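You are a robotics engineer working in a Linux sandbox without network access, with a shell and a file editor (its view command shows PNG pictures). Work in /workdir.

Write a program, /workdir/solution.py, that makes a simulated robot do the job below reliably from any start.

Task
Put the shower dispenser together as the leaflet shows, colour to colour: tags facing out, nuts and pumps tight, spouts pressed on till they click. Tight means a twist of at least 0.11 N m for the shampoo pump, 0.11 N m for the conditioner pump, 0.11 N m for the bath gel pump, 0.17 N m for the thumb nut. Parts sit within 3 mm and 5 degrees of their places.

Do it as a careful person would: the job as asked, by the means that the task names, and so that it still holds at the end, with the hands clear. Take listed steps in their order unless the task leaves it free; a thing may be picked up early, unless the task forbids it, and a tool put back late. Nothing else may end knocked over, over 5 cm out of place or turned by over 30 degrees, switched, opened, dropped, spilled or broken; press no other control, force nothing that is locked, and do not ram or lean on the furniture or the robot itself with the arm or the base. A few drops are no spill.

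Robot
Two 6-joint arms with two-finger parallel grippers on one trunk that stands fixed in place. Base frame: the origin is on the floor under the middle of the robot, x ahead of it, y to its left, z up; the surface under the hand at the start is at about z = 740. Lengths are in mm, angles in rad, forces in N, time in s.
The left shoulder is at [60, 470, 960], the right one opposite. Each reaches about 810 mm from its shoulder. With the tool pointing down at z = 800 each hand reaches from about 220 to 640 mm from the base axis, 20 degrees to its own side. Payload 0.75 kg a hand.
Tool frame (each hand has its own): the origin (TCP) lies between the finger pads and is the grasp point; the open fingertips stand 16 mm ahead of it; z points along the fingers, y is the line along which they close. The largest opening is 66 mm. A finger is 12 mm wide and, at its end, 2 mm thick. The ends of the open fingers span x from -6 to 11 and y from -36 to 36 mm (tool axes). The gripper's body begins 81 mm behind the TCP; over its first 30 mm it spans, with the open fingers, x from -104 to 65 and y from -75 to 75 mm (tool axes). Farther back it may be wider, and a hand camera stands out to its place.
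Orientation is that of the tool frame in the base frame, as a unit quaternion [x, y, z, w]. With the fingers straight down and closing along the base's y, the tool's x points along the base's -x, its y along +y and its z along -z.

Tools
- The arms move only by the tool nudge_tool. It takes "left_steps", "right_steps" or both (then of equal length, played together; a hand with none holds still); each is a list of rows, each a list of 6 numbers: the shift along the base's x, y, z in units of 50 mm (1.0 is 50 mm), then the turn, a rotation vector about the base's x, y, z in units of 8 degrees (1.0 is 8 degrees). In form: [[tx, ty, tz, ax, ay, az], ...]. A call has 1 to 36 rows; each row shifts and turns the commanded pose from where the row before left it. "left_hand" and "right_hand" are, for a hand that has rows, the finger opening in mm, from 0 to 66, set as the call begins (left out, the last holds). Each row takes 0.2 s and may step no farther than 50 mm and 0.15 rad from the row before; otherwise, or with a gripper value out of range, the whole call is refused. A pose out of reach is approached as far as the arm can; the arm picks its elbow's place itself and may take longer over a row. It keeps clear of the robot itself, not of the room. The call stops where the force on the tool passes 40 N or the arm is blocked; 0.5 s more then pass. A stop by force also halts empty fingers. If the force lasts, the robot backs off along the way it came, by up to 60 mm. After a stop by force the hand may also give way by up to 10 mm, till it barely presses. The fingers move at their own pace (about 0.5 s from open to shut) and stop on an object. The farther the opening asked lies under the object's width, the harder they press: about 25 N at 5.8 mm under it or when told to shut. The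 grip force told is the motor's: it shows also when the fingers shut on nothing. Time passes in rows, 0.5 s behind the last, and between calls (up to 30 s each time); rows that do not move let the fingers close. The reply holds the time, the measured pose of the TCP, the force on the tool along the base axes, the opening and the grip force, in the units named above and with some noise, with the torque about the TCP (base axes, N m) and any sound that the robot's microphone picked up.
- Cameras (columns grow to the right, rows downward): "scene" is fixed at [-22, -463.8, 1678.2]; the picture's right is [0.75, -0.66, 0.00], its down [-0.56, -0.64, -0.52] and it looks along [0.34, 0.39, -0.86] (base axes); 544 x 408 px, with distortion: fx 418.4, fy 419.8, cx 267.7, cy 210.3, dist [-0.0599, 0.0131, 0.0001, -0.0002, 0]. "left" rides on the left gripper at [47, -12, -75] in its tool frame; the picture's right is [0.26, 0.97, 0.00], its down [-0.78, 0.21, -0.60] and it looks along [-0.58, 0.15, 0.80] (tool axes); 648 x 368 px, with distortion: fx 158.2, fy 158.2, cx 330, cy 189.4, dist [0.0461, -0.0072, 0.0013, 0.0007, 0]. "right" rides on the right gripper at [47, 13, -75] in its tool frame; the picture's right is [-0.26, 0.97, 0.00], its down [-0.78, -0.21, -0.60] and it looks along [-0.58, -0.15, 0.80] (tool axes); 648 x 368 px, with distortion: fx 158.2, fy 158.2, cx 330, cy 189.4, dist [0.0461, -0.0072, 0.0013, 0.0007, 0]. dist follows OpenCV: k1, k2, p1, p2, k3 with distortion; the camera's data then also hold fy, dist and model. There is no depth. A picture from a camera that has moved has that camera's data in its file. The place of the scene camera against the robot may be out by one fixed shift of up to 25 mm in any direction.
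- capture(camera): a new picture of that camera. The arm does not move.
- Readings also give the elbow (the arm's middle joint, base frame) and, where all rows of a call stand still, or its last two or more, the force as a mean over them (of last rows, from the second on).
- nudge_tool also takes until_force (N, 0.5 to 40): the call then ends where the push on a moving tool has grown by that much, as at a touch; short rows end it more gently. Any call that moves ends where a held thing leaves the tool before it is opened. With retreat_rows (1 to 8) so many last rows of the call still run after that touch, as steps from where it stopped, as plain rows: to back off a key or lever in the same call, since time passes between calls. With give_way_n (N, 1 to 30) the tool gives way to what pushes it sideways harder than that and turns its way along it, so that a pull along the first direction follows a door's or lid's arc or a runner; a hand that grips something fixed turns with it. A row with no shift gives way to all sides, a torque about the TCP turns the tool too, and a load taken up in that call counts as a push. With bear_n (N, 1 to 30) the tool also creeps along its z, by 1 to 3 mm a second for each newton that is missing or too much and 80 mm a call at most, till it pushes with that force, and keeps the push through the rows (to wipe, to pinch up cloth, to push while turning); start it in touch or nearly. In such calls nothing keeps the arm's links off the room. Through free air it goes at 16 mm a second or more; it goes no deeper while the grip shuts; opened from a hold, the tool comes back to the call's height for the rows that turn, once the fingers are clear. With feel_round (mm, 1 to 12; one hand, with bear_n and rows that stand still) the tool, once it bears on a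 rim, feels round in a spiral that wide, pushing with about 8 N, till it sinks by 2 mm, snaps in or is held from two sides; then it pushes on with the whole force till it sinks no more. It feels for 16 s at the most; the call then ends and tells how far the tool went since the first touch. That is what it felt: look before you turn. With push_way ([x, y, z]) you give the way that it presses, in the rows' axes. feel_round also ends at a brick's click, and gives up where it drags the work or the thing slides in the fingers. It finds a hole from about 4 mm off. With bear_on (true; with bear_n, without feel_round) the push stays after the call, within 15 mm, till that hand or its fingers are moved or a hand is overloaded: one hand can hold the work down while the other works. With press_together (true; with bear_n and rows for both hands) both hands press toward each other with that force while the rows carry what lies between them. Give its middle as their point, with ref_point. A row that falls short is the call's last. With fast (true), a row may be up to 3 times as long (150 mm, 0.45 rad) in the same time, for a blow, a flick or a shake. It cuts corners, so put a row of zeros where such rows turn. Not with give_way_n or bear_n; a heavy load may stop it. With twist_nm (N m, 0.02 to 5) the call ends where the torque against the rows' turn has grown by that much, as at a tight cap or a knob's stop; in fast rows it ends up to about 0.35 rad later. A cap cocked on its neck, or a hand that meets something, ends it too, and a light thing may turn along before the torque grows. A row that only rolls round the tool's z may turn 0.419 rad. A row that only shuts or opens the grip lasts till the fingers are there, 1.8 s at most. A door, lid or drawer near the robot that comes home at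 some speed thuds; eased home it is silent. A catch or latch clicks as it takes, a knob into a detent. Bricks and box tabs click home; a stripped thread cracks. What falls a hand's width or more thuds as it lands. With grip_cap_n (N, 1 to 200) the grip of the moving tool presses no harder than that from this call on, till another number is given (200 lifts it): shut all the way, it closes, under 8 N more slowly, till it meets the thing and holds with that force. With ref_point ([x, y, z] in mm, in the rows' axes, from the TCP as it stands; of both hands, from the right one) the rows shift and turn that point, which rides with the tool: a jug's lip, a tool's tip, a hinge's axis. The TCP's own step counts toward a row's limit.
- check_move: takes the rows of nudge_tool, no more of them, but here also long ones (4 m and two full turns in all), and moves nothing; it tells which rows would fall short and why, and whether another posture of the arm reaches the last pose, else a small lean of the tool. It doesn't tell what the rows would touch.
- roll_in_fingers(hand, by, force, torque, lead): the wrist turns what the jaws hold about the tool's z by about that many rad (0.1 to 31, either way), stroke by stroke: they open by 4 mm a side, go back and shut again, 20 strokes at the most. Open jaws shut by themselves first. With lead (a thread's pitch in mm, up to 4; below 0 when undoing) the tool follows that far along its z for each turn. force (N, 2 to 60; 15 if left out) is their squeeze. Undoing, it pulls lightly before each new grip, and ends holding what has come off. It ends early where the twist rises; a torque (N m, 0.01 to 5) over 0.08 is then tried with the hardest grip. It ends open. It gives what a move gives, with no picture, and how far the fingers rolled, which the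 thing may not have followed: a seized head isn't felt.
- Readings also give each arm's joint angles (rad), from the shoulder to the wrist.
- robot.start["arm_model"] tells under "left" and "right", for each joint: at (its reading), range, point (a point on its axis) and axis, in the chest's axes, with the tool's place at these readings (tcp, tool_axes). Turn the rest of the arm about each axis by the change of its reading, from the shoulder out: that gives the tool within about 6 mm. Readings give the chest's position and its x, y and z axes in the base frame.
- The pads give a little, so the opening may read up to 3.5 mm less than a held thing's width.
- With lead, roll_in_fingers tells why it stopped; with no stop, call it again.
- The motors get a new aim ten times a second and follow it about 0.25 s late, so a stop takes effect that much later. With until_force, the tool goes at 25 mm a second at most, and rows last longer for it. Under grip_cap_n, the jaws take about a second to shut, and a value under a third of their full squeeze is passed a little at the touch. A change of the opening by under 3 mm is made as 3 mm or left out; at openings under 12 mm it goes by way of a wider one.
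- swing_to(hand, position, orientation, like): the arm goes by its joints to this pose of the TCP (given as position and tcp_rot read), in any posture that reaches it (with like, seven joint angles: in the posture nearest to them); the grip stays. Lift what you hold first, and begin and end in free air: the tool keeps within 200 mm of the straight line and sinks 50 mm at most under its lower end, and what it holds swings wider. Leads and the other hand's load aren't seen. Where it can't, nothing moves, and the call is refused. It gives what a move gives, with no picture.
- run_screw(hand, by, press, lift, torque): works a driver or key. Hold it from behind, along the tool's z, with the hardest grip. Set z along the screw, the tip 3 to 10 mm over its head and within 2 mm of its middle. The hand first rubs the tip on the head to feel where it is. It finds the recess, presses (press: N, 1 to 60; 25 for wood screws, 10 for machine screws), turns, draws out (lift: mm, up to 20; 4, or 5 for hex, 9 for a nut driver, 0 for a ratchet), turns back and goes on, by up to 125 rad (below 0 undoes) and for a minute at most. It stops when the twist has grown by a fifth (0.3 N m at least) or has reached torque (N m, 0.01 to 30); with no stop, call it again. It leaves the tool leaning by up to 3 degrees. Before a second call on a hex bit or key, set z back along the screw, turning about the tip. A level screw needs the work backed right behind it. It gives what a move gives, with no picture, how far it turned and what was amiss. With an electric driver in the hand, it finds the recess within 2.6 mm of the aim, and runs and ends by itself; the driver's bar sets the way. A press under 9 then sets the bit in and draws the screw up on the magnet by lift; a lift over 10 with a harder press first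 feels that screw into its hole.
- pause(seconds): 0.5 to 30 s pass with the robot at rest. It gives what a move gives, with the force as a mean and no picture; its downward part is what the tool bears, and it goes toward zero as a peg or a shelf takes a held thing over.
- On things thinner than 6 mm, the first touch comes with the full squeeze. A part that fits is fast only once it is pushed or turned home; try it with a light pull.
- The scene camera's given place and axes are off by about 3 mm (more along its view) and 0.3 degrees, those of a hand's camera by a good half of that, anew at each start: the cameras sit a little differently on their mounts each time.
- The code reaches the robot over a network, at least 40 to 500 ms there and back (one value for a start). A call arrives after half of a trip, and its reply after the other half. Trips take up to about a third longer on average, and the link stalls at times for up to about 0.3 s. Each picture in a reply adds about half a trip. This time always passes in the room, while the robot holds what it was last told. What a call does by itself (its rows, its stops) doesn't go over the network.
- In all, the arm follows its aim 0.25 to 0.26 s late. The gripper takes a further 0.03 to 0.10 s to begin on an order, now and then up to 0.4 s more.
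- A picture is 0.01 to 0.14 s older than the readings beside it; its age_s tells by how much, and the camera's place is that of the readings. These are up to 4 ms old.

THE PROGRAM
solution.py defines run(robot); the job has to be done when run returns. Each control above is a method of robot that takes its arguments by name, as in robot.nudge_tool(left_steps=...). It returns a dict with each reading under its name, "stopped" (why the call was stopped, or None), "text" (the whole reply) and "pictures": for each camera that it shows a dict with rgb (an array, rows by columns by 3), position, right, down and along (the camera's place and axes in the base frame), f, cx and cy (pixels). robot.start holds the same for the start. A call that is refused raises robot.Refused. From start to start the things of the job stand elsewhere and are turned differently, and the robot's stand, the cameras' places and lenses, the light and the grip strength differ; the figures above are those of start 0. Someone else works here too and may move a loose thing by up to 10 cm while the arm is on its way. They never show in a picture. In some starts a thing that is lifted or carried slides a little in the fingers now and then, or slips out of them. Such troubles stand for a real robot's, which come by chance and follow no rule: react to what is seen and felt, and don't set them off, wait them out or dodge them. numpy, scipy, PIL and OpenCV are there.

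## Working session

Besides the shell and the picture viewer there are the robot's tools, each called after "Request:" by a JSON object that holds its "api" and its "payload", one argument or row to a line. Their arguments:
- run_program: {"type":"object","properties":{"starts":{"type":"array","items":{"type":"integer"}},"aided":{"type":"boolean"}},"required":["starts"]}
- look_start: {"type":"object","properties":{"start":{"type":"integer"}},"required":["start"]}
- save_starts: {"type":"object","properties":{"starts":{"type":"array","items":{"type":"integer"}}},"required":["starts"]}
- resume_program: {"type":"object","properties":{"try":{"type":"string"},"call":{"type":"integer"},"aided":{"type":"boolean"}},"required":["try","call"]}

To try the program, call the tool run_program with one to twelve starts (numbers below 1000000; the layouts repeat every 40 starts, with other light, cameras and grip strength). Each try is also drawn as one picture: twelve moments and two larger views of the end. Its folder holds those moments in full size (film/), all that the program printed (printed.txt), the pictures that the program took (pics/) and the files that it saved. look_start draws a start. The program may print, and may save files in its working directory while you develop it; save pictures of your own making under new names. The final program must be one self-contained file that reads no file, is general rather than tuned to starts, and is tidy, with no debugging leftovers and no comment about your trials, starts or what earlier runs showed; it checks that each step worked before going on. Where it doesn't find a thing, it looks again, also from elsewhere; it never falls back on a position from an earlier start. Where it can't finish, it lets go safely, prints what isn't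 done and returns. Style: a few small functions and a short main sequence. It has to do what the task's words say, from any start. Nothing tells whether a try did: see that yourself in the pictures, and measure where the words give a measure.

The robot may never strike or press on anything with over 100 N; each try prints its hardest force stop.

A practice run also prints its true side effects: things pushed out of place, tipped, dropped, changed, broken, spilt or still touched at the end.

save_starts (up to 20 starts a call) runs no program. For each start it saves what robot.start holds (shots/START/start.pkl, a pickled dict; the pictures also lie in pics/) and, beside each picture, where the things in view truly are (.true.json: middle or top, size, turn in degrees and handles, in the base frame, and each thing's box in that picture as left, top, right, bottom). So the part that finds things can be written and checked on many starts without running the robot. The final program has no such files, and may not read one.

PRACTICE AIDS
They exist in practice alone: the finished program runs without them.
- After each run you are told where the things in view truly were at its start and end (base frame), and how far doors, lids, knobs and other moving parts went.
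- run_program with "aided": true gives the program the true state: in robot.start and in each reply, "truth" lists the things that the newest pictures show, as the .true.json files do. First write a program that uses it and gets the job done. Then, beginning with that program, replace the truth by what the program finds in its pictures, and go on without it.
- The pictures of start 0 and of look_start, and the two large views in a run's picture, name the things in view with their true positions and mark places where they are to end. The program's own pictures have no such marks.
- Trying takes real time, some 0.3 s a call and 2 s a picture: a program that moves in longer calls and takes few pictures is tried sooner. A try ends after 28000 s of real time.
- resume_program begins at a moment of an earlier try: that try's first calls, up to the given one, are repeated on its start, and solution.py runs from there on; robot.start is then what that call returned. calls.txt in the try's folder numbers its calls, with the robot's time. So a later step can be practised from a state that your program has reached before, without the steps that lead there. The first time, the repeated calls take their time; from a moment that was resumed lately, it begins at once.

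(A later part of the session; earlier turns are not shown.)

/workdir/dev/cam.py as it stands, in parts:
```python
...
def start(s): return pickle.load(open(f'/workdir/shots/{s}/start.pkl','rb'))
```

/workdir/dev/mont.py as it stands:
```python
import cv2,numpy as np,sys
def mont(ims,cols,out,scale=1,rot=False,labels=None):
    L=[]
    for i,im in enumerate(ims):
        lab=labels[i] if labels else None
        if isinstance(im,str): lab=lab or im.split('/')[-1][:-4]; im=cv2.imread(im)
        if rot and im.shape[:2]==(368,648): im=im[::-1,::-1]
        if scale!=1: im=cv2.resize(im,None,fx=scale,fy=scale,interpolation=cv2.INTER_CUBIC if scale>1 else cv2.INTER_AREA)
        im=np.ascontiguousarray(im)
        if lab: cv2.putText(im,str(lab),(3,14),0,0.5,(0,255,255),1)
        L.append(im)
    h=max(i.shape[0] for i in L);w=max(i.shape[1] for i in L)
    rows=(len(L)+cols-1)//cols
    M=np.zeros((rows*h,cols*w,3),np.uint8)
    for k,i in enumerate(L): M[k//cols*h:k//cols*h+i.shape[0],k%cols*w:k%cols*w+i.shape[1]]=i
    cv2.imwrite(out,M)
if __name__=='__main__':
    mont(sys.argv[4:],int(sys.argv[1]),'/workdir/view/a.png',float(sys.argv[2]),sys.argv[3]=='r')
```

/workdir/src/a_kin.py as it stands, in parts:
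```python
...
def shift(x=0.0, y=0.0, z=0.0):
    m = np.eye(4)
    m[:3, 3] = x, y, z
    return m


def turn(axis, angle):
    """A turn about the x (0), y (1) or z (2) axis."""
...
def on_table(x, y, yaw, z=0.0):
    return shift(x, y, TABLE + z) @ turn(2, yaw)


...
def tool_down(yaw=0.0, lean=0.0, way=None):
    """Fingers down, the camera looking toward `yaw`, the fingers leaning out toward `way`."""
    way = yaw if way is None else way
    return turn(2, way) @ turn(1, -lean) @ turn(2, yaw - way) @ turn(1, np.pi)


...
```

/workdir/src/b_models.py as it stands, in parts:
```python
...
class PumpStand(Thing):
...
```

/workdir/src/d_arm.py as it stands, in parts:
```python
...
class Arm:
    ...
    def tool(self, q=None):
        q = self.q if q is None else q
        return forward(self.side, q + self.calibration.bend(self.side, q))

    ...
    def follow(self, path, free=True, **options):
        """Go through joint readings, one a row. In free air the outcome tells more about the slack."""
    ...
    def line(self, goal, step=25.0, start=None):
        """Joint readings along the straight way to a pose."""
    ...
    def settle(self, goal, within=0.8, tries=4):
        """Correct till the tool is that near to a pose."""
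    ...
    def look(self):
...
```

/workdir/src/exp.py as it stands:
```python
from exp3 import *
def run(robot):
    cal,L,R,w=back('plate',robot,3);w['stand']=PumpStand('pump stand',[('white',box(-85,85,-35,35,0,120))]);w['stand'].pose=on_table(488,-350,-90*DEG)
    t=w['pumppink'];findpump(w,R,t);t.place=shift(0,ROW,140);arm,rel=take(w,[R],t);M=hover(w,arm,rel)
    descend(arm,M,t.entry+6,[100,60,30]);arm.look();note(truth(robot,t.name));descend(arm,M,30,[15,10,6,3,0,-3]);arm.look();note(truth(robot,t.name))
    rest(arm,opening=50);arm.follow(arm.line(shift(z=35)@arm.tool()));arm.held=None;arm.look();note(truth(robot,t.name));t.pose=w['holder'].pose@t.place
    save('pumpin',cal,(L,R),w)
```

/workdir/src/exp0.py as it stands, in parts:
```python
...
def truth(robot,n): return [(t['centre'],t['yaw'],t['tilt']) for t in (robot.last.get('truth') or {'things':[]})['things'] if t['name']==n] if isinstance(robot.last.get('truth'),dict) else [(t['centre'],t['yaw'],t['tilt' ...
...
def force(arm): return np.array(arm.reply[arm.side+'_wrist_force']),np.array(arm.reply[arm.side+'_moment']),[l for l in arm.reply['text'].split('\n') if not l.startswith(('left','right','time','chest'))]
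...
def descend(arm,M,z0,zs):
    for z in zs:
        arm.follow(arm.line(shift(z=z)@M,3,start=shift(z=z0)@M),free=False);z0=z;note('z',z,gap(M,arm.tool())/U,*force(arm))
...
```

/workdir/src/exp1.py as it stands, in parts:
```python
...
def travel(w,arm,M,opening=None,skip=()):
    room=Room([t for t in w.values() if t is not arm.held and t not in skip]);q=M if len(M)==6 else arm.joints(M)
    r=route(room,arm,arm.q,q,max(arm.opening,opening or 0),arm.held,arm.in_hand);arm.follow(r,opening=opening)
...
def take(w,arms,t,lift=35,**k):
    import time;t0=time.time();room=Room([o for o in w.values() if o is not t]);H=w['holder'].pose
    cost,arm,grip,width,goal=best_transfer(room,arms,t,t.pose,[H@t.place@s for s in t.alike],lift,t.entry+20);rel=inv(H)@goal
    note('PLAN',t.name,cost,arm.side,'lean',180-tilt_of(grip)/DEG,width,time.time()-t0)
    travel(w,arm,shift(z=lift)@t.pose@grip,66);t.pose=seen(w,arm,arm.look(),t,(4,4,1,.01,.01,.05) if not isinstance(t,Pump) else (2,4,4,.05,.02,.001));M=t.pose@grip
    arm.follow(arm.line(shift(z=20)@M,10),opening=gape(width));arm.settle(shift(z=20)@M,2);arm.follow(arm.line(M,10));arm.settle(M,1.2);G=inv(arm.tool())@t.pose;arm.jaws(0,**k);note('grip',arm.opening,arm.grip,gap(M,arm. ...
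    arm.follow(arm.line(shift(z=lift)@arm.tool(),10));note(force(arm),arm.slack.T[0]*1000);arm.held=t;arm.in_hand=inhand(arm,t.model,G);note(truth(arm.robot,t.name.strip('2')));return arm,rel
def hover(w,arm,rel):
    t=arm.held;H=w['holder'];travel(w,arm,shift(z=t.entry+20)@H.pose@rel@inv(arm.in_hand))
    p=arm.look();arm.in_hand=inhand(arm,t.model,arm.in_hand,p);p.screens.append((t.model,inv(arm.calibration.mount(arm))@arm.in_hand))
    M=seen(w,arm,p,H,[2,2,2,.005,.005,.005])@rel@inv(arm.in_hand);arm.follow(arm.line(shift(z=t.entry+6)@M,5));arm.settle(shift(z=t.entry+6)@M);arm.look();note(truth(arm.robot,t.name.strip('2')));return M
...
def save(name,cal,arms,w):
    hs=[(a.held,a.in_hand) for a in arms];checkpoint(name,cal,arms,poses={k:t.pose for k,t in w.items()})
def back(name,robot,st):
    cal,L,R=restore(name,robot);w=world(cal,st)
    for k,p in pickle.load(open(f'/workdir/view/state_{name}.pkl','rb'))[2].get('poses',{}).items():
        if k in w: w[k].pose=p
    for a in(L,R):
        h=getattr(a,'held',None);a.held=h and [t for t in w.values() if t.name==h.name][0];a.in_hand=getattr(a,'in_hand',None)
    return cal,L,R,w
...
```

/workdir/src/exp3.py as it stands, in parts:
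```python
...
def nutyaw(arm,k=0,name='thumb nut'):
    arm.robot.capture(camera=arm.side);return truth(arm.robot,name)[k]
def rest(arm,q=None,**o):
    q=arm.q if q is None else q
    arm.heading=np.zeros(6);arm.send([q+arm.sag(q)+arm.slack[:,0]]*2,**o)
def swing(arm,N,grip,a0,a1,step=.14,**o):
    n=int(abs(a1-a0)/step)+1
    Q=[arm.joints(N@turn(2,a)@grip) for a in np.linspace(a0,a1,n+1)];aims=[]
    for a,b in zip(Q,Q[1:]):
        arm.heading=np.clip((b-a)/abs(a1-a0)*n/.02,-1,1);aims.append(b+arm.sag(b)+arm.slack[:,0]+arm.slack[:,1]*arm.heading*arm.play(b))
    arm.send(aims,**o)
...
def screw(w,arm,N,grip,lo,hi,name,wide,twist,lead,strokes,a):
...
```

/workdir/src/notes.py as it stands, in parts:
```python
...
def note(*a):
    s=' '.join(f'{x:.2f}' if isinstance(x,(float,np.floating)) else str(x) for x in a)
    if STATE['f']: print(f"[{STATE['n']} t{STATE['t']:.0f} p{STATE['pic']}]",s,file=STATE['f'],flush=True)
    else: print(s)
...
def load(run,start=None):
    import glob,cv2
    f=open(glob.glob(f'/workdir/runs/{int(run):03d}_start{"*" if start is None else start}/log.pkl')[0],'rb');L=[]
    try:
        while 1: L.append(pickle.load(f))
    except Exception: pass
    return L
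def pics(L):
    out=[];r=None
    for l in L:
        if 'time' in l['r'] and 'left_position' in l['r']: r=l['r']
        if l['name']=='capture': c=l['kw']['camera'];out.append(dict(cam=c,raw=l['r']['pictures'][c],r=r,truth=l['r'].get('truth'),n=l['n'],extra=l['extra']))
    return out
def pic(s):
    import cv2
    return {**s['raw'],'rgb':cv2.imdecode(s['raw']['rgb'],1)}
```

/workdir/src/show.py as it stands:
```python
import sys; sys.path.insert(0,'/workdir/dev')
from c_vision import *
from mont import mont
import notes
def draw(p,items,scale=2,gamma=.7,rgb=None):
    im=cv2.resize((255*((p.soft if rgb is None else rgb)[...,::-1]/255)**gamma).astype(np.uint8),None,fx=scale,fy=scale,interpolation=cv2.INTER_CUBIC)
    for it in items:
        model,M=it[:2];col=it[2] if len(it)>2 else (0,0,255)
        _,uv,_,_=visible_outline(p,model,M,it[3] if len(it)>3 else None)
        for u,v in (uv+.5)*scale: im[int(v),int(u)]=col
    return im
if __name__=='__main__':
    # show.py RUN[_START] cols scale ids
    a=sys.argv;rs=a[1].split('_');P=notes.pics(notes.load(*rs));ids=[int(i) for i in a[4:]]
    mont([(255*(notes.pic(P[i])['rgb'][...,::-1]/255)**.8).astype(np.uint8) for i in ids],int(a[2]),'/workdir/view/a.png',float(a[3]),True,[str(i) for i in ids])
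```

View /workdir/view/a.png

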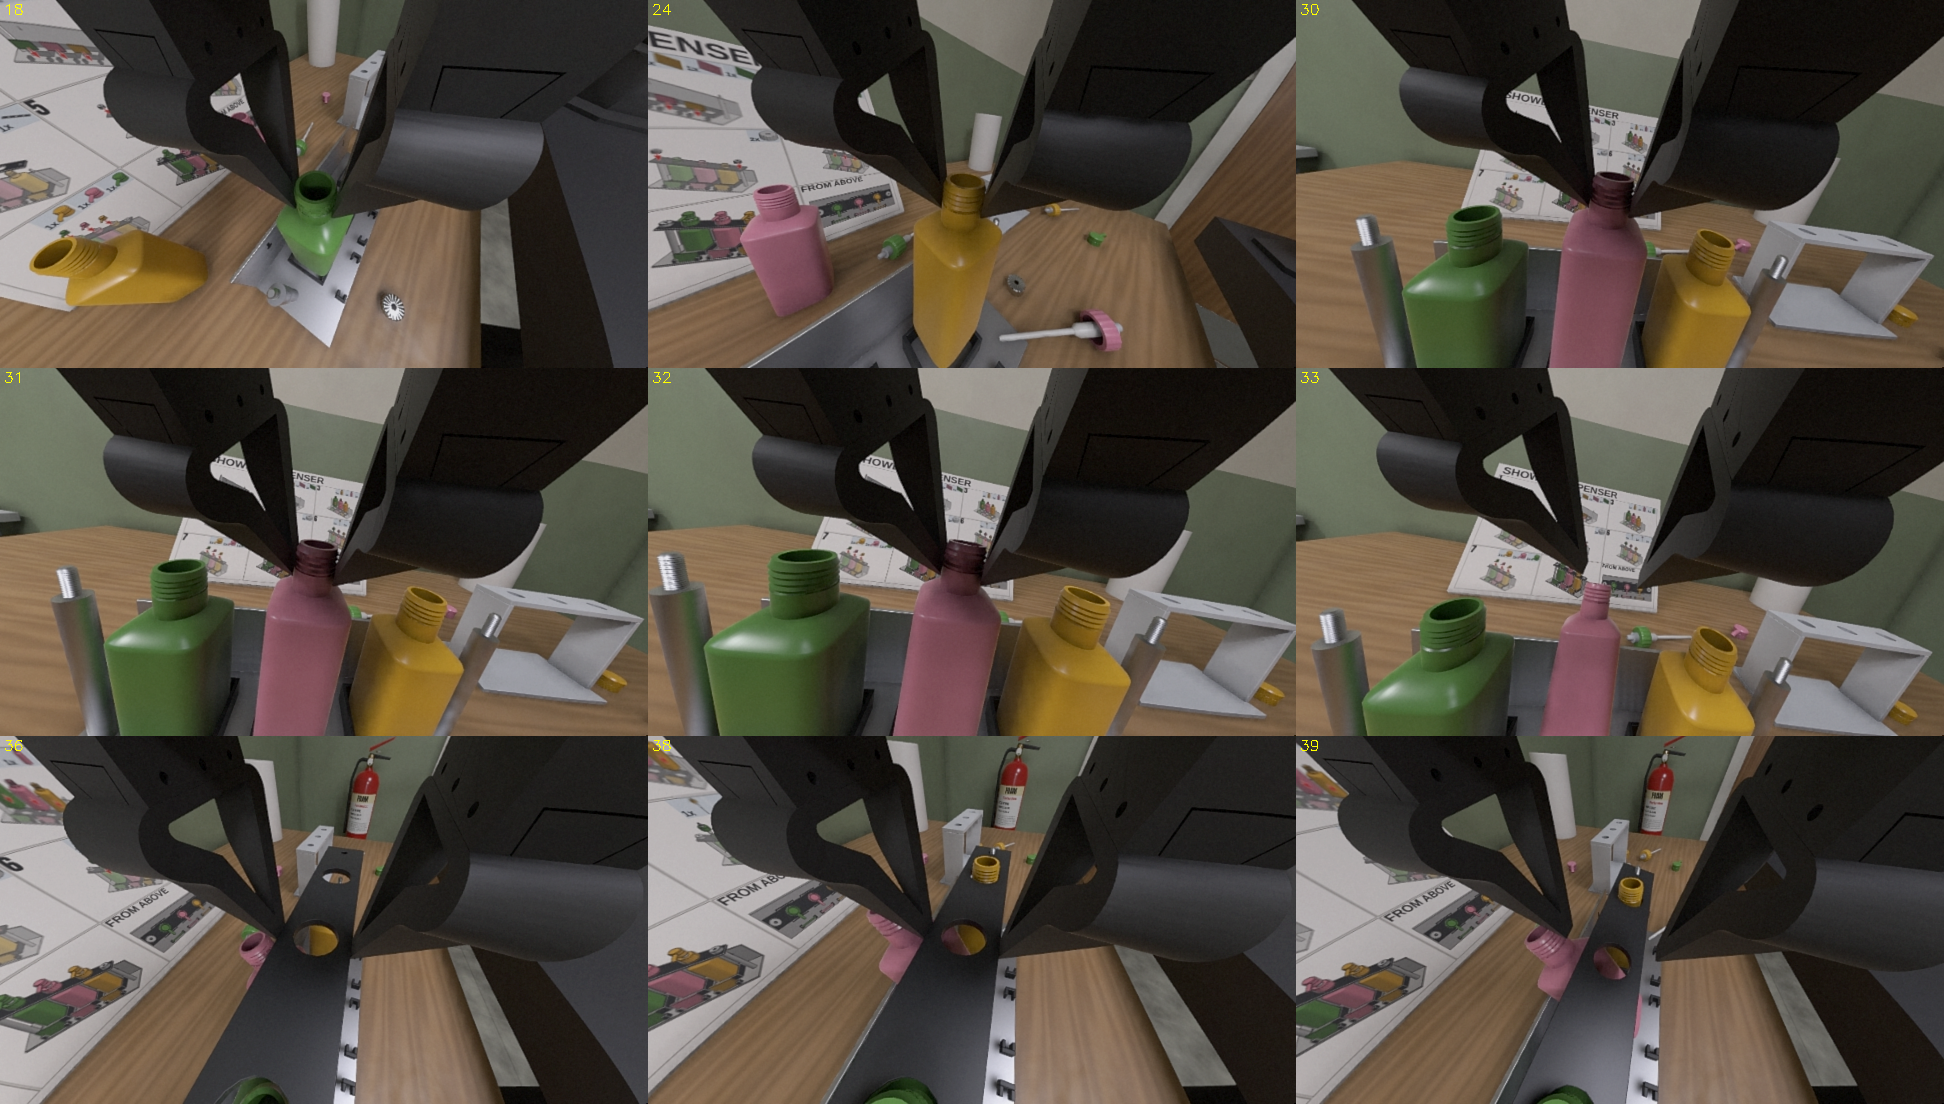

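```bash
cd /workdir/src; sed -i "s/    t=w\['pumppink'\];/    travel(w,L,home(L));t=w['pumppink'];/" exp.py
```

```text
(no output)
```

Request:
{"api": "resume_program", "payload": {
  "try": "016_start3",
  "call": 225,
  "aided": true
}}

```text
start 3: the program ran to its end; ended at 385 s after 30 calls; force stops 0; side effects: none; picture: runs/028_start3/film.png
truly, at the start (base frame, mm): dispenser holder middle [392.0, -30.0, 809.0], turned -88.0 degrees; shampoo refill middle [534.0, 307.0, 809.0], turned -105.0 degrees; shampoo tag middle [416.0, 359.0, 762.0], turned -112.0 degrees; conditioner refill middle [553.0, -21.0, 809.0], turned 81.0 degrees; conditioner tag middle [358.0, 215.0, 762.0], turned -112.0 degrees; bath gel refill middle [528.0, 154.0, 809.0], turned 64.0 degrees; bath gel tag middle [387.0, 287.0, 762.0], turned -112.0 degrees; lock plate middle [276.0, 266.0, 755.0], turned -85.0 degrees; shampoo pump middle [554.0, -160.0, 751.0], turned -162.0 degrees; shampoo spout middle [314.0, -464.0, 750.0], turned -21.0 degrees; conditioner pump middle [320.0, -212.0, 754.0], turned -38.0 degrees; conditioner spout middle [601.0, -341.0, 750.0], turned -151.0 degrees; bath gel pump middle [399.0, -525.0, 751.0], turned 158.0 degrees; bath gel spout middle [494.0, -493.0, 750.0], turned 67.0 degrees; thumb nut middle [284.0, 42.0, 746.0], turned -151.0 degrees; thumb nut middle [381.0, -224.0, 746.0], turned -113.0 degrees
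truly, at the end (base frame, mm): dispenser holder middle [392.0, -31.0, 809.0], turned -88.0 degrees; shampoo refill middle [394.0, 45.0, 817.0], turned -180.0 degrees; shampoo tag middle [344.0, 43.0, 765.0], turned -88.0 degrees; conditioner refill middle [396.0, -30.0, 817.0], turned 94.0 degrees; conditioner tag middle [346.0, -33.0, 765.0], turned -88.0 degrees; bath gel refill middle [399.0, -105.0, 817.0], turned -1.0 degrees; bath gel tag middle [348.0, -108.0, 765.0], turned -88.0 degrees; lock plate middle [398.0, -31.0, 864.0], turned 92.0 degrees; shampoo pump middle [554.0, -160.0, 751.0], turned -162.0 degrees; shampoo spout middle [314.0, -464.0, 750.0], turned -21.0 degrees; conditioner pump middle [396.0, -30.0, 841.0], turned 90.0 degrees; conditioner spout middle [601.0, -341.0, 750.0], turned -151.0 degrees; bath gel pump middle [399.0, -525.0, 751.0], turned 158.0 degrees; bath gel spout middle [494.0, -493.0, 750.0], turned 67.0 degrees; thumb nut middle [284.0, 42.0, 746.0], turned -151.0 degrees; thumb nut middle [381.0, -224.0, 746.0], turned -113.0 degrees
```

```bash
cd /workdir; cat runs/028_start3/notes.txt | sed 's/np.float64//g' | head -70; cd src; python3 show.py 28 3 1 1 2 4 5 6 7
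```

```text
[5 t339 p0] pump 0.81 162 [ 297.63 -239.77  755.95] [-0.61 -0.79  0.05] -127.59 -38.00
[5 t339 p0] PLAN conditioner pump 6.45 right lean 80.00 33 0.12
[7 t345 p1] seen conditioner pump 0.78 200 [-0.31  0.27  0.73 -0.25 -0.02  0.  ]
[8 t347 p1] settle 0 [-0.86  0.28  0.25  0.06  0.1   0.3 ]
[9 t349 p1] settle 0 [ 0.04 -0.21  0.34 -0.29 -0.02  0.07]
[10 t350 p1] grip 31.80 24.00 [-0.75  0.21 -0.64  0.21 -0.1   0.28]
[11 t352 p1] (array([-1.2, -1.3, -5. ]), array([ 0.13, -0.11, -0.03]), []) [ 1.17 -5.31 -0.21  0.13  2.06 -0.65]
[12 t352 p2] inhand 0.58 133 [ 2.12 -1.25  0.9   0.65 -0.68  0.12]
[12 t352 p2] [([319.0, -210.0, 790.0], -38.0, 87)]
[14 t360 p3] inhand 0.35 77 [-0.43  0.82 -0.32 -1.72  1.47 -0.03]
[14 t360 p3] seen dispenser holder 0.00 0 [0. 0. 0. 0. 0. 0.]
[15 t362 p3] settle 0 [-0.71  0.04  0.11 -0.22 -0.    0.01]
[16 t362 p4] [([398.0, -29.0, 967.0], 90.0, 2)]
[17 t365 p4] z 100 [  0.3   -1.08 100.48  -0.07   0.11  -0.11] [0.7 0.4 1.8] [0.02 0.16 0.11] []
[18 t368 p4] z 60 [ 0.   -0.57 60.42 -0.1   0.18 -0.15] [0.4 0.9 1.9] [0.02 0.15 0.09] []
[19 t372 p4] z 30 [-0.29 -0.9  30.46 -0.1   0.19 -0.17] [1.1 1.1 1.8] [-0.01  0.16  0.08] []
[20 t372 p5] [([396.0, -30.0, 872.0], 89.0, 1)]
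[21 t374 p5] z 15 [ 1.12 -1.06 16.49  0.09 -0.04 -0.08] [-0.9 -3.3  1.6] [0.01 0.17 0.12] []
[22 t376 p5] z 10 [-0.08 -1.28 10.8  -0.17 -0.03 -0.21] [-1.4 -6.2  1.4] [-0.01  0.16  0.12] []
[23 t377 p5] z 6 [ 0.03 -0.89  9.3  -0.07 -0.06 -0.08] [-0.5 -2.6  2.3] [-0.01 -0.06 -0.13] []
[24 t378 p5] z 3 [-0.07 -0.19  6.81  0.11 -0.06  0.09] [-2.1 -2.8  1.4] [-0.01 -0.1  -0.16] []
[25 t380 p5] z 0 [-0.17 -0.    3.71  0.23  0.    0.12] [-1.8 -3.7  1.4] [ 0.   -0.05 -0.12] []
[26 t381 p5] z -3 [-0.17 -0.02  0.32  0.12  0.01  0.2 ] [-1.7 -3.6  1.9] [ 0.   -0.02 -0.11] []
[27 t381 p6] [([396.0, -29.0, 842.0], 90.0, 2)]
[30 t384 p7] [([396.0, -30.0, 841.0], 90.0, 0)]
[30 t384 p7] CHECKPOINT pumpin
```

View /workdir/view/a.png

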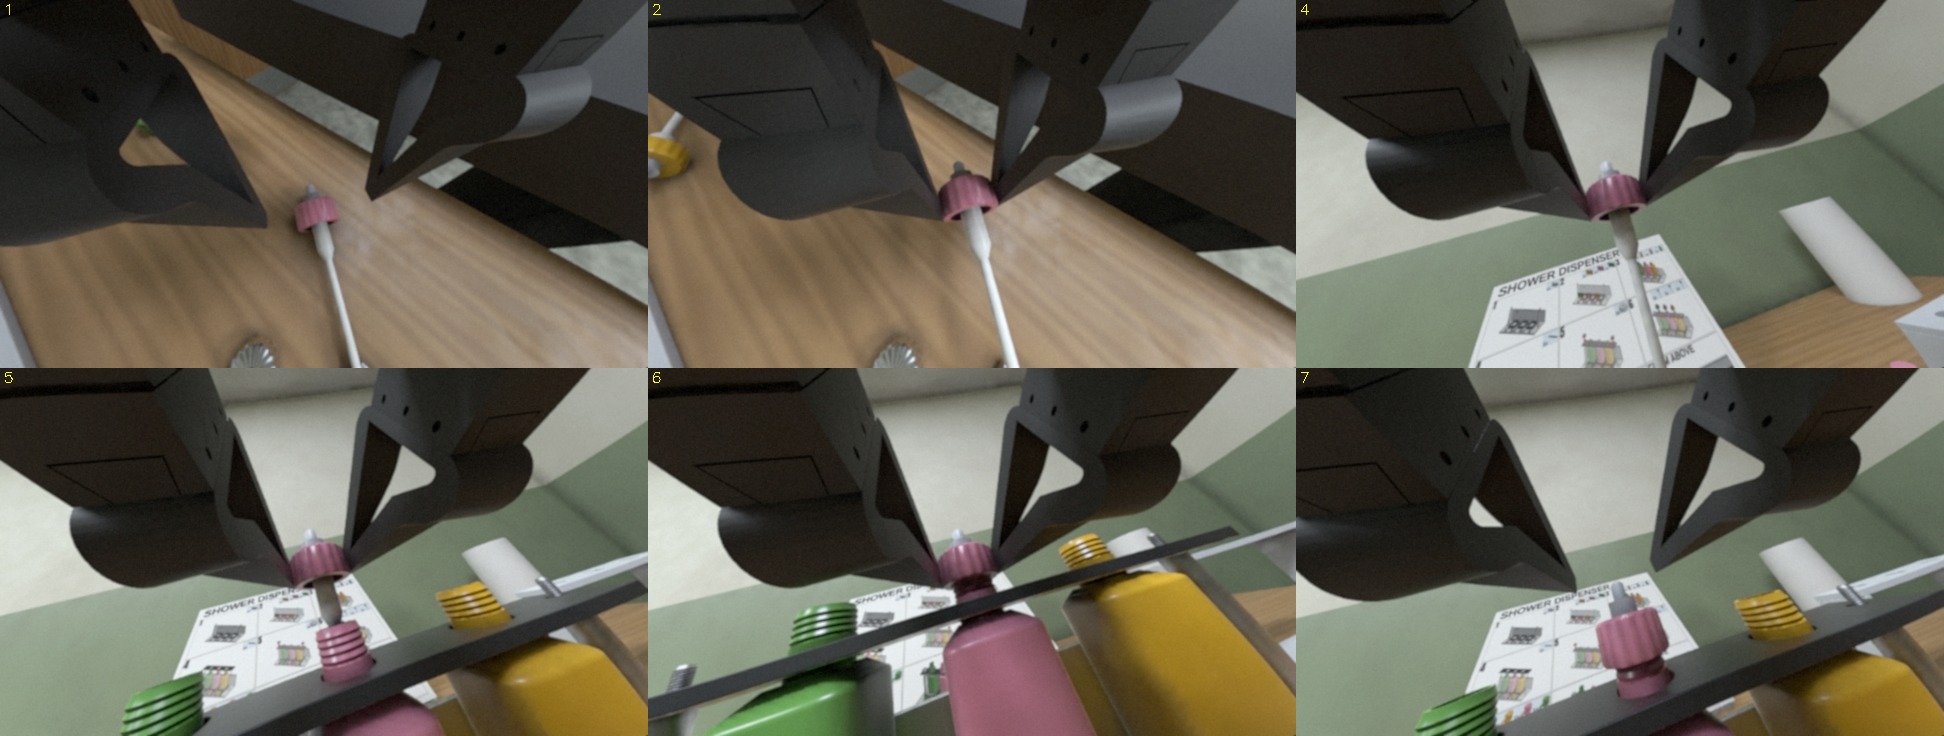

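```bash
cd /workdir/src; cat > exp.py <<'E'
from exp3 import *
def run(robot):
    cal,L,R,w=back('pumpin',robot,3);w['stand']=PumpStand('pump stand',[('white',box(-85,85,-35,35,0,120))]);w['stand'].pose=on_table(488,-350,-90*DEG)
    t=w['pumppink'];arm=R;N=shift(396,-30,879)@turn(2,.9);grip=shift(z=20)@tool_down()
    travel(w,arm,shift(z=30)@N@grip,50);arm.look();arm.follow(arm.line(N@grip,8))
    N,a=screw(w,arm,N,grip,-2.2,2.2,t.name,46,.12,3,6,0)
    swing(arm,N,grip,a,1);a=1;arm.settle(N@turn(2,a)@grip);rest(arm,opening=0);out=[]
    for j in range(12):
        swing(arm,N,grip,a,a-.08,.04);a-=.08;f=force(arm);out.append(f'{nutyaw(arm,0,t.name)[1]}:{f[1][2]:.2f}/{truth(robot,"conditioner refill")[0][1]}'+''.join(f[2]))
        if f[1][2]>.22: break
    note(*out);rest(arm,opening=50);arm.follow(arm.line(shift(z=35)@arm.tool()));note(nutyaw(arm,0,t.name));t.pose=N
    save('pumptight',cal,(L,R),w)
    t=w['spoutpink'];arm,rel=take(w,[R],t);M=hover(w,arm,rel);save('spouthover',cal,(L,R),w);z0=16
    for z in (12,9,6,3,0,-4,-8,-12,-16,-20):
        descend(arm,M,z0,[z]);z0=z;note(nutyaw(arm,0,t.name))
        if force(arm)[2]: break
    rest(arm,opening=40);arm.follow(arm.line(shift(z=35)@arm.tool()));note(nutyaw(arm,0,t.name))
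E
```

```text
(no output)
```

Request:
{"api": "resume_program", "payload": {
  "try": "028_start3",
  "call": 255,
  "aided": true
}}

```text
start 3: the program ran to its end; ended at 504 s after 68 calls; force stops 0; side effects: none; picture: runs/029_start3/film.png
truly, at the start (base frame, mm): dispenser holder middle [392.0, -30.0, 809.0], turned -88.0 degrees; shampoo refill middle [534.0, 307.0, 809.0], turned -105.0 degrees; shampoo tag middle [416.0, 359.0, 762.0], turned -112.0 degrees; conditioner refill middle [553.0, -21.0, 809.0], turned 81.0 degrees; conditioner tag middle [358.0, 215.0, 762.0], turned -112.0 degrees; bath gel refill middle [528.0, 154.0, 809.0], turned 64.0 degrees; bath gel tag middle [387.0, 287.0, 762.0], turned -112.0 degrees; lock plate middle [276.0, 266.0, 755.0], turned -85.0 degrees; shampoo pump middle [554.0, -160.0, 751.0], turned -162.0 degrees; shampoo spout middle [314.0, -464.0, 750.0], turned -21.0 degrees; conditioner pump middle [320.0, -212.0, 754.0], turned -38.0 degrees; conditioner spout middle [601.0, -341.0, 750.0], turned -151.0 degrees; bath gel pump middle [399.0, -525.0, 751.0], turned 158.0 degrees; bath gel spout middle [494.0, -493.0, 750.0], turned 67.0 degrees; thumb nut middle [284.0, 42.0, 746.0], turned -151.0 degrees; thumb nut middle [381.0, -224.0, 746.0], turned -113.0 degrees
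truly, at the end (base frame, mm): dispenser holder middle [392.0, -31.0, 809.0], turned -88.0 degrees; shampoo refill middle [394.0, 45.0, 817.0], turned -180.0 degrees; shampoo tag middle [344.0, 43.0, 765.0], turned -88.0 degrees; conditioner refill middle [397.0, -30.0, 817.0], turned 90.0 degrees; conditioner tag middle [346.0, -33.0, 765.0], turned -88.0 degrees; bath gel refill middle [399.0, -105.0, 817.0], turned -1.0 degrees; bath gel tag middle [348.0, -108.0, 765.0], turned -88.0 degrees; lock plate middle [396.0, -30.0, 864.0], turned 92.0 degrees; shampoo pump middle [554.0, -160.0, 751.0], turned -162.0 degrees; shampoo spout middle [314.0, -464.0, 750.0], turned -21.0 degrees; conditioner pump middle [397.0, -30.0, 835.0], turned 78.0 degrees; conditioner spout middle [384.0, -31.0, 908.0], turned -86.0 degrees; bath gel pump middle [399.0, -525.0, 751.0], turned 158.0 degrees; bath gel spout middle [494.0, -493.0, 750.0], turned 67.0 degrees; thumb nut middle [284.0, 42.0, 746.0], turned -151.0 degrees; thumb nut middle [381.0, -224.0, 746.0], turned -113.0 degrees
```

```bash
cd /workdir; cat runs/029_start3/notes.txt | sed 's/np.float64//g' | head -70
```

```text
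[6 t400 p0] settle 0 [-0.7   0.88 -0.04  0.23  0.34  0.12]
[10 t410 p2] stroke -2.20 ([396.0, -31.0, 841.0], 75.0, 0) ([396.0, -31.0, 839.0], -176.0, 0) 31.80 [ 0.2  -0.37 -1.24  0.14 -0.13  0.67] [ 5.8  7.  -1. ] [0.01 0.04 0.04] []
[15 t422 p2] settle 3 [-0.5   0.88 -0.65  0.11  0.32  0.07]
[19 t432 p4] stroke -2.20 ([397.0, -31.0, 839.0], -176.0, 0) ([397.0, -30.0, 840.0], -68.0, 0) 31.80 [ 1.41 -0.68  1.06  0.31 -0.19  0.3 ] [ 0.7 -0.1 -3. ] [ 0.03 -0.1   0.02] []
[22 t442 p4] settle 1 [ 0.3   0.77  1.65  0.34  0.11 -0.13]
[25 t450 p5] STOPPED stopped in row 28 (right hand): the torque grew by the amount asked; the commanded pose is now the measured one
[26 t450 p6] stroke -1.47 ([397.0, -31.0, 837.0], -68.0, 0) ([396.0, -29.0, 840.0], 81.0, 1) 31.10 [ 0.91  0.63  1.77  0.24 -0.2   0.  ] [-3.3 -4.  -2.7] [ 0.18 -0.05 -0.03] ['stopped in row 28 (right hand): the torque grew by the amount asked; the commanded pose is now the measured one']
[30 t459 p6] settle 2 [-0.11 -0.13  0.89 -0.07  0.19 -0.38]
[33 t461 p7] 77.0:0.24/89.0
[36 t464 p8] ([397.0, -30.0, 835.0], 77.0, 0)
[36 t464 p8] CHECKPOINT pumptight
[36 t464 p8] PLAN conditioner spout 1.82 right lean 0.00 24 0.11
[38 t470 p9] seen conditioner spout 0.91 103 [ 0.33  0.77 -0.45  0.05  0.01 -0.56]
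[39 t472 p9] settle 0 [-1.03  0.11 -0.08  0.23 -0.04 -0.52]
[41 t475 p9] settle 1 [ 0.53  0.72  1.3   0.05 -0.25 -0.31]
[42 t476 p9] grip 21.70 23.60 [-0.73 -0.02 -0.8  -0.07  0.19  0.34]
[43 t478 p9] (array([ 2.2,  0.5, -2.5]), array([ 0.11, -0.16, -0.03]), []) [  0.89 -13.33   0.88   1.86   2.05   1.48]
[44 t478 p10] inhand 0.70 71 [ 0.34  0.84  0.3  -0.09  0.22 -0.  ]
[44 t478 p10] [([603.0, -340.0, 789.0], -151.0, 0)]
[46 t482 p11] inhand 0.34 33 [ 0.11  0.13  1.17 -0.04 -0.06  0.25]
[46 t482 p11] seen dispenser holder 0.95 381 [-0.3   0.09 -0.49 -0.08  0.   -0.07]
[48 t486 p11] settle 1 [ 0.15  0.71  0.08  0.24  0.1  -0.15]
[49 t486 p12] [([384.0, -31.0, 928.0], -86.0, 1)]
[49 t486 p12] CHECKPOINT spouthover
[50 t488 p12] z 12 [ 0.05 -0.81 11.02 -0.02  0.04 -0.02] [ 7.1 10.6  1.1] [-0.14  0.07 -0.04] []
[51 t488 p13] ([384.0, -31.0, 923.0], -86.0, 1)
[52 t489 p13] z 9 [-0.86 -0.21  6.71 -0.2  -0.13  0.06] [1.  1.9 1.9] [-0.14  0.06 -0.01] []
[53 t489 p14] ([383.0, -31.0, 918.0], -86.0, 1)
[54 t491 p14] z 6 [-0.56 -0.61  1.82 -0.25  0.08  0.26] [1.3 0.9 2. ] [-0.02  0.08 -0.02] []
[55 t491 p15] ([384.0, -31.0, 914.0], -86.0, 1)
[56 t493 p15] z 3 [-0.66 -0.61  1.82 -0.22  0.01  0.14] [6.4 9.4 1.7] [-0.11  0.13  0.02] []
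[57 t493 p16] ([384.0, -31.0, 914.0], -86.0, 1)
[58 t495 p16] z 0 [-0.15  0.09 -1.17  0.06 -0.03  0.11] [1.5 1.8 1.4] [-0.12  0.04  0.01] []
[59 t495 p17] ([384.0, -31.0, 909.0], -86.0, 0)
[60 t497 p17] z -4 [ 0.75  0.39 -2.76  0.25 -0.16  0.11] [ 2.7  5.5 12.7] [-0.17  0.18 -0.02] []
[61 t497 p18] ([385.0, -30.0, 909.0], -86.0, 1)
[62 t498 p18] z -8 [ 0.25  0.98 -2.96  0.45 -0.41  0.2 ] [ 4.2  5.2 15.4] [-0.17  0.17  0.02] []
[63 t498 p19] ([384.0, -30.0, 909.0], -86.0, 1)
[64 t500 p19] z -12 [ 0.14  0.88 -4.06  0.63 -0.44  0.2 ] [ 3.3  5.5 16.8] [-0.25  0.24  0.02] ['heard: snap']
[65 t500 p20] ([384.0, -30.0, 908.0], -86.0, 1)
[68 t503 p21] ([384.0, -31.0, 908.0], -86.0, 0)
```

```bash
cd /workdir/src; cat ../dev/survey.py | head -30; cat ../dev/mont.py; ls ../shots/3 ../shots/3/pics; python3 - <<'E'
import notes
L=notes.load(29);r=[l['r'] for l in L if 'snap' in l['r'].get('text','')][0];print({k:v for k,v in r.items() if k not in('truth',)})
import sys,pickle;sys.path.insert(0,'../dev')
from mont import mont
S=[1,6,9,12,17,19,23,26,29,31,34,35]
mont([pickle.load(open(f'../shots/{s}/start.pkl','rb'))['pictures']['scene']['rgb'][...,::-1].copy() for s in S],4,'/workdir/view/a.png',.9,True,[str(s) for s in S])
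E
```

```text
import json,pickle,numpy as np
def things(s):
    out={}
    for c in ('scene','left','right'):
        for t in json.load(open(f'/workdir/shots/{s}/pics/000_{c}.true.json'))['things']:
            out[(t['name'],tuple(t['centre']))]=t
    return list(out.values())
if __name__=='__main__':
  for s in range(40):
    d=pickle.load(open(f'/workdir/shots/{s}/start.pkl','rb'))
    T=things(s)
    h=[t for t in T if t['name']=='dispenser holder'][0]
    st=[t for t in T if t['name']=='pump stand']
    lp=[t for t in T if t['name']=='lock plate'][0]
    p=d['pictures']['scene']
    print(s,len(T),'H',h['centre'],h['size'],h['yaw'],'nuts',sum(t['name']=='thumb nut' for t in T),'cam',p['position'].round(),round(p['f']),'LP',lp['centre'],lp['yaw'],lp['tilt'])
import cv2,numpy as np,sys
def mont(ims,cols,out,scale=1,rot=False,labels=None):
    L=[]
    for i,im in enumerate(ims):
        lab=labels[i] if labels else None
        if isinstance(im,str): lab=lab or im.split('/')[-1][:-4]; im=cv2.imread(im)
        if rot and im.shape[:2]==(368,648): im=im[::-1,::-1]
        if scale!=1: im=cv2.resize(im,None,fx=scale,fy=scale,interpolation=cv2.INTER_CUBIC if scale>1 else cv2.INTER_AREA)
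        im=np.ascontiguousarray(im)
        if lab: cv2.putText(im,str(lab),(3,14),0,0.5,(0,255,255),1)
        L.append(im)
    h=max(i.shape[0] for i in L);w=max(i.shape[1] for i in L)
    rows=(len(L)+cols-1)//cols
    M=np.zeros((rows*h,cols*w,3),np.uint8)
    for k,i in enumerate(L): M[k//cols*h:k//cols*h+i.shape[0],k%cols*w:k%cols*w+i.shape[1]]=i
    cv2.imwrite(out,M)
if __name__=='__main__':
    mont(sys.argv[4:],int(sys.argv[1]),'/workdir/view/a.png',float(sys.argv[2]),sys.argv[3]=='r')
../shots/3:
pics
start.pkl

../shots/3/pics:
000_left.json
000_left.png
000_left.true.json
000_right.json
000_right.png
000_right.true.json
000_scene.json
000_scene.png
000_scene.true.json
{'stopped': None, 'text': "time: 500.3\nleft_position: [269.4, 540.7, 1090.5]\nleft_tcp_rot: [-0.15, 0.989, 0.001, 0.002]\nleft_wrist_force: [-0.1, 0.3, -0.1]\nleft_moment: [0.01, -0.04, -0.04]\nleft_gripper_width: 55.3\nleft_grasp_force: 0.1\nleft_joint angles: [-0.325, -0.454, 0.0, 1.908, -0.002, 1.682, -0.023]\nleft_elbow: [-14.0, 445.0, 1256.1]\nright_position: [397.4, -28.0, 912.7]\nright_tcp_rot: [-0.185, 0.983, -0.004, 0.004]\nright_wrist_force: [3.3, 5.5, 16.8]\nright_moment: [-0.25, 0.24, 0.02]\nright_gripper_width: 21.3\nright_grasp_force: 23.6\nright_joint angles: [0.923, 0.796, 0.0, 0.824, -0.012, 1.522, 0.552]\nright_elbow: [213.9, -266.1, 1126.9]\nright joints allow a turn about the tool's z of: [2.443, -3.491]\nchest position: [-0.2, 0.1, 960.1]\nchest axes: [[1.0, 0.0, 0.0003], [0.0, 1.0, 0.0001], [-0.0003, -0.0001, 1.0]]\nheard: snap", 'time': 500.3, 'left_position': [269.4, 540.7, 1090.5], 'left_tcp_rot': [-0.15, 0.989, 0.001, 0.002], 'left_wrist_force': [-0.1, 0.3, -0.1], 'left_moment': [0.01, -0.04, -0.04], 'left_gripper_width': 55.3, 'left_grasp_force': 0.1, 'left_joint angles':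 [-0.325, -0.454, 0.0, 1.908, -0.002, 1.682, -0.023], 'left_elbow': [-14.0, 445.0, 1256.1], 'right_position': [397.4, -28.0, 912.7], 'right_tcp_rot': [-0.185, 0.983, -0.004, 0.004], 'right_wrist_force': [3.3, 5.5, 16.8], 'right_moment': [-0.25, 0.24, 0.02], 'right_gripper_width': 21.3, 'right_grasp_force': 23.6, 'right_joint angles': [0.923, 0.796, 0.0, 0.824, -0.012, 1.522, 0.552], 'right_elbow': [213.9, -266.1, 1126.9], "right joints allow a turn about the tool's z of": [2.443, -3.491], 'chest position': [-0.2, 0.1, 960.1], 'chest axes': [[1.0, 0.0, 0.0003], [0.0, 1.0, 0.0001], [-0.0003, -0.0001, 1.0]], 'heard': 'snap'}
```

View /workdir/view/a.png

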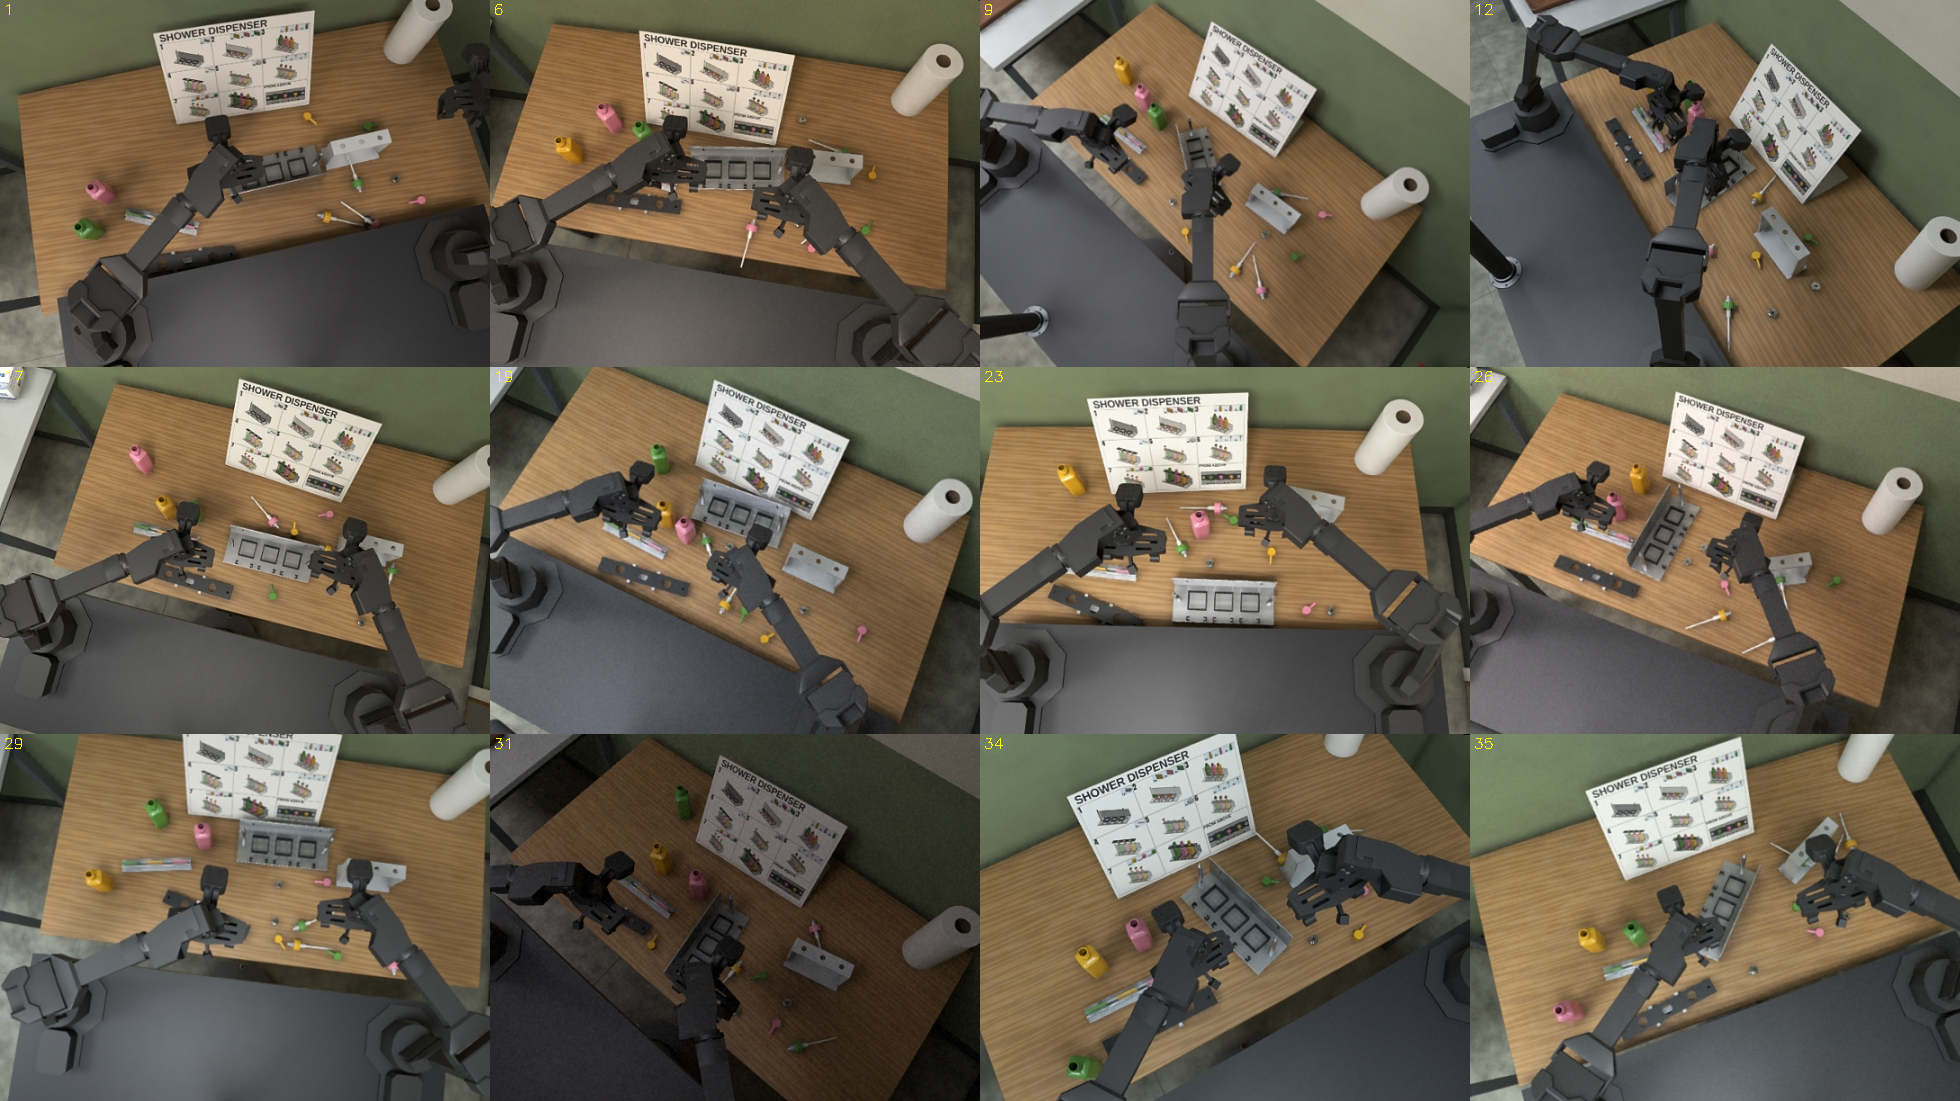

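```bash
cd /workdir/src; python3 - <<'E'
import notes,sys,numpy as np,cv2
sys.path.insert(0,'../dev');from mont import mont
P=notes.pics(notes.load(16));Q=notes.pics(notes.load(29))
def crop(s,x0,y0,w=324,h=184): 
    im=(255*(notes.pic(s)['rgb'][::-1,::-1,::-1]/255)**.8).astype(np.uint8);return im[y0:y0+h,x0:x0+w]
mont([crop(P[22],160,140),crop(P[28],160,140),crop(P[25],160,150),crop(P[58],160,150),crop(P[64],160,140),crop(P[66],160,140),crop(Q[9],160,140),crop(Q[11],160,140),crop(Q[21],160,140)],3,'/workdir/view/a.png',2)
E
```

```text
(no output)
```

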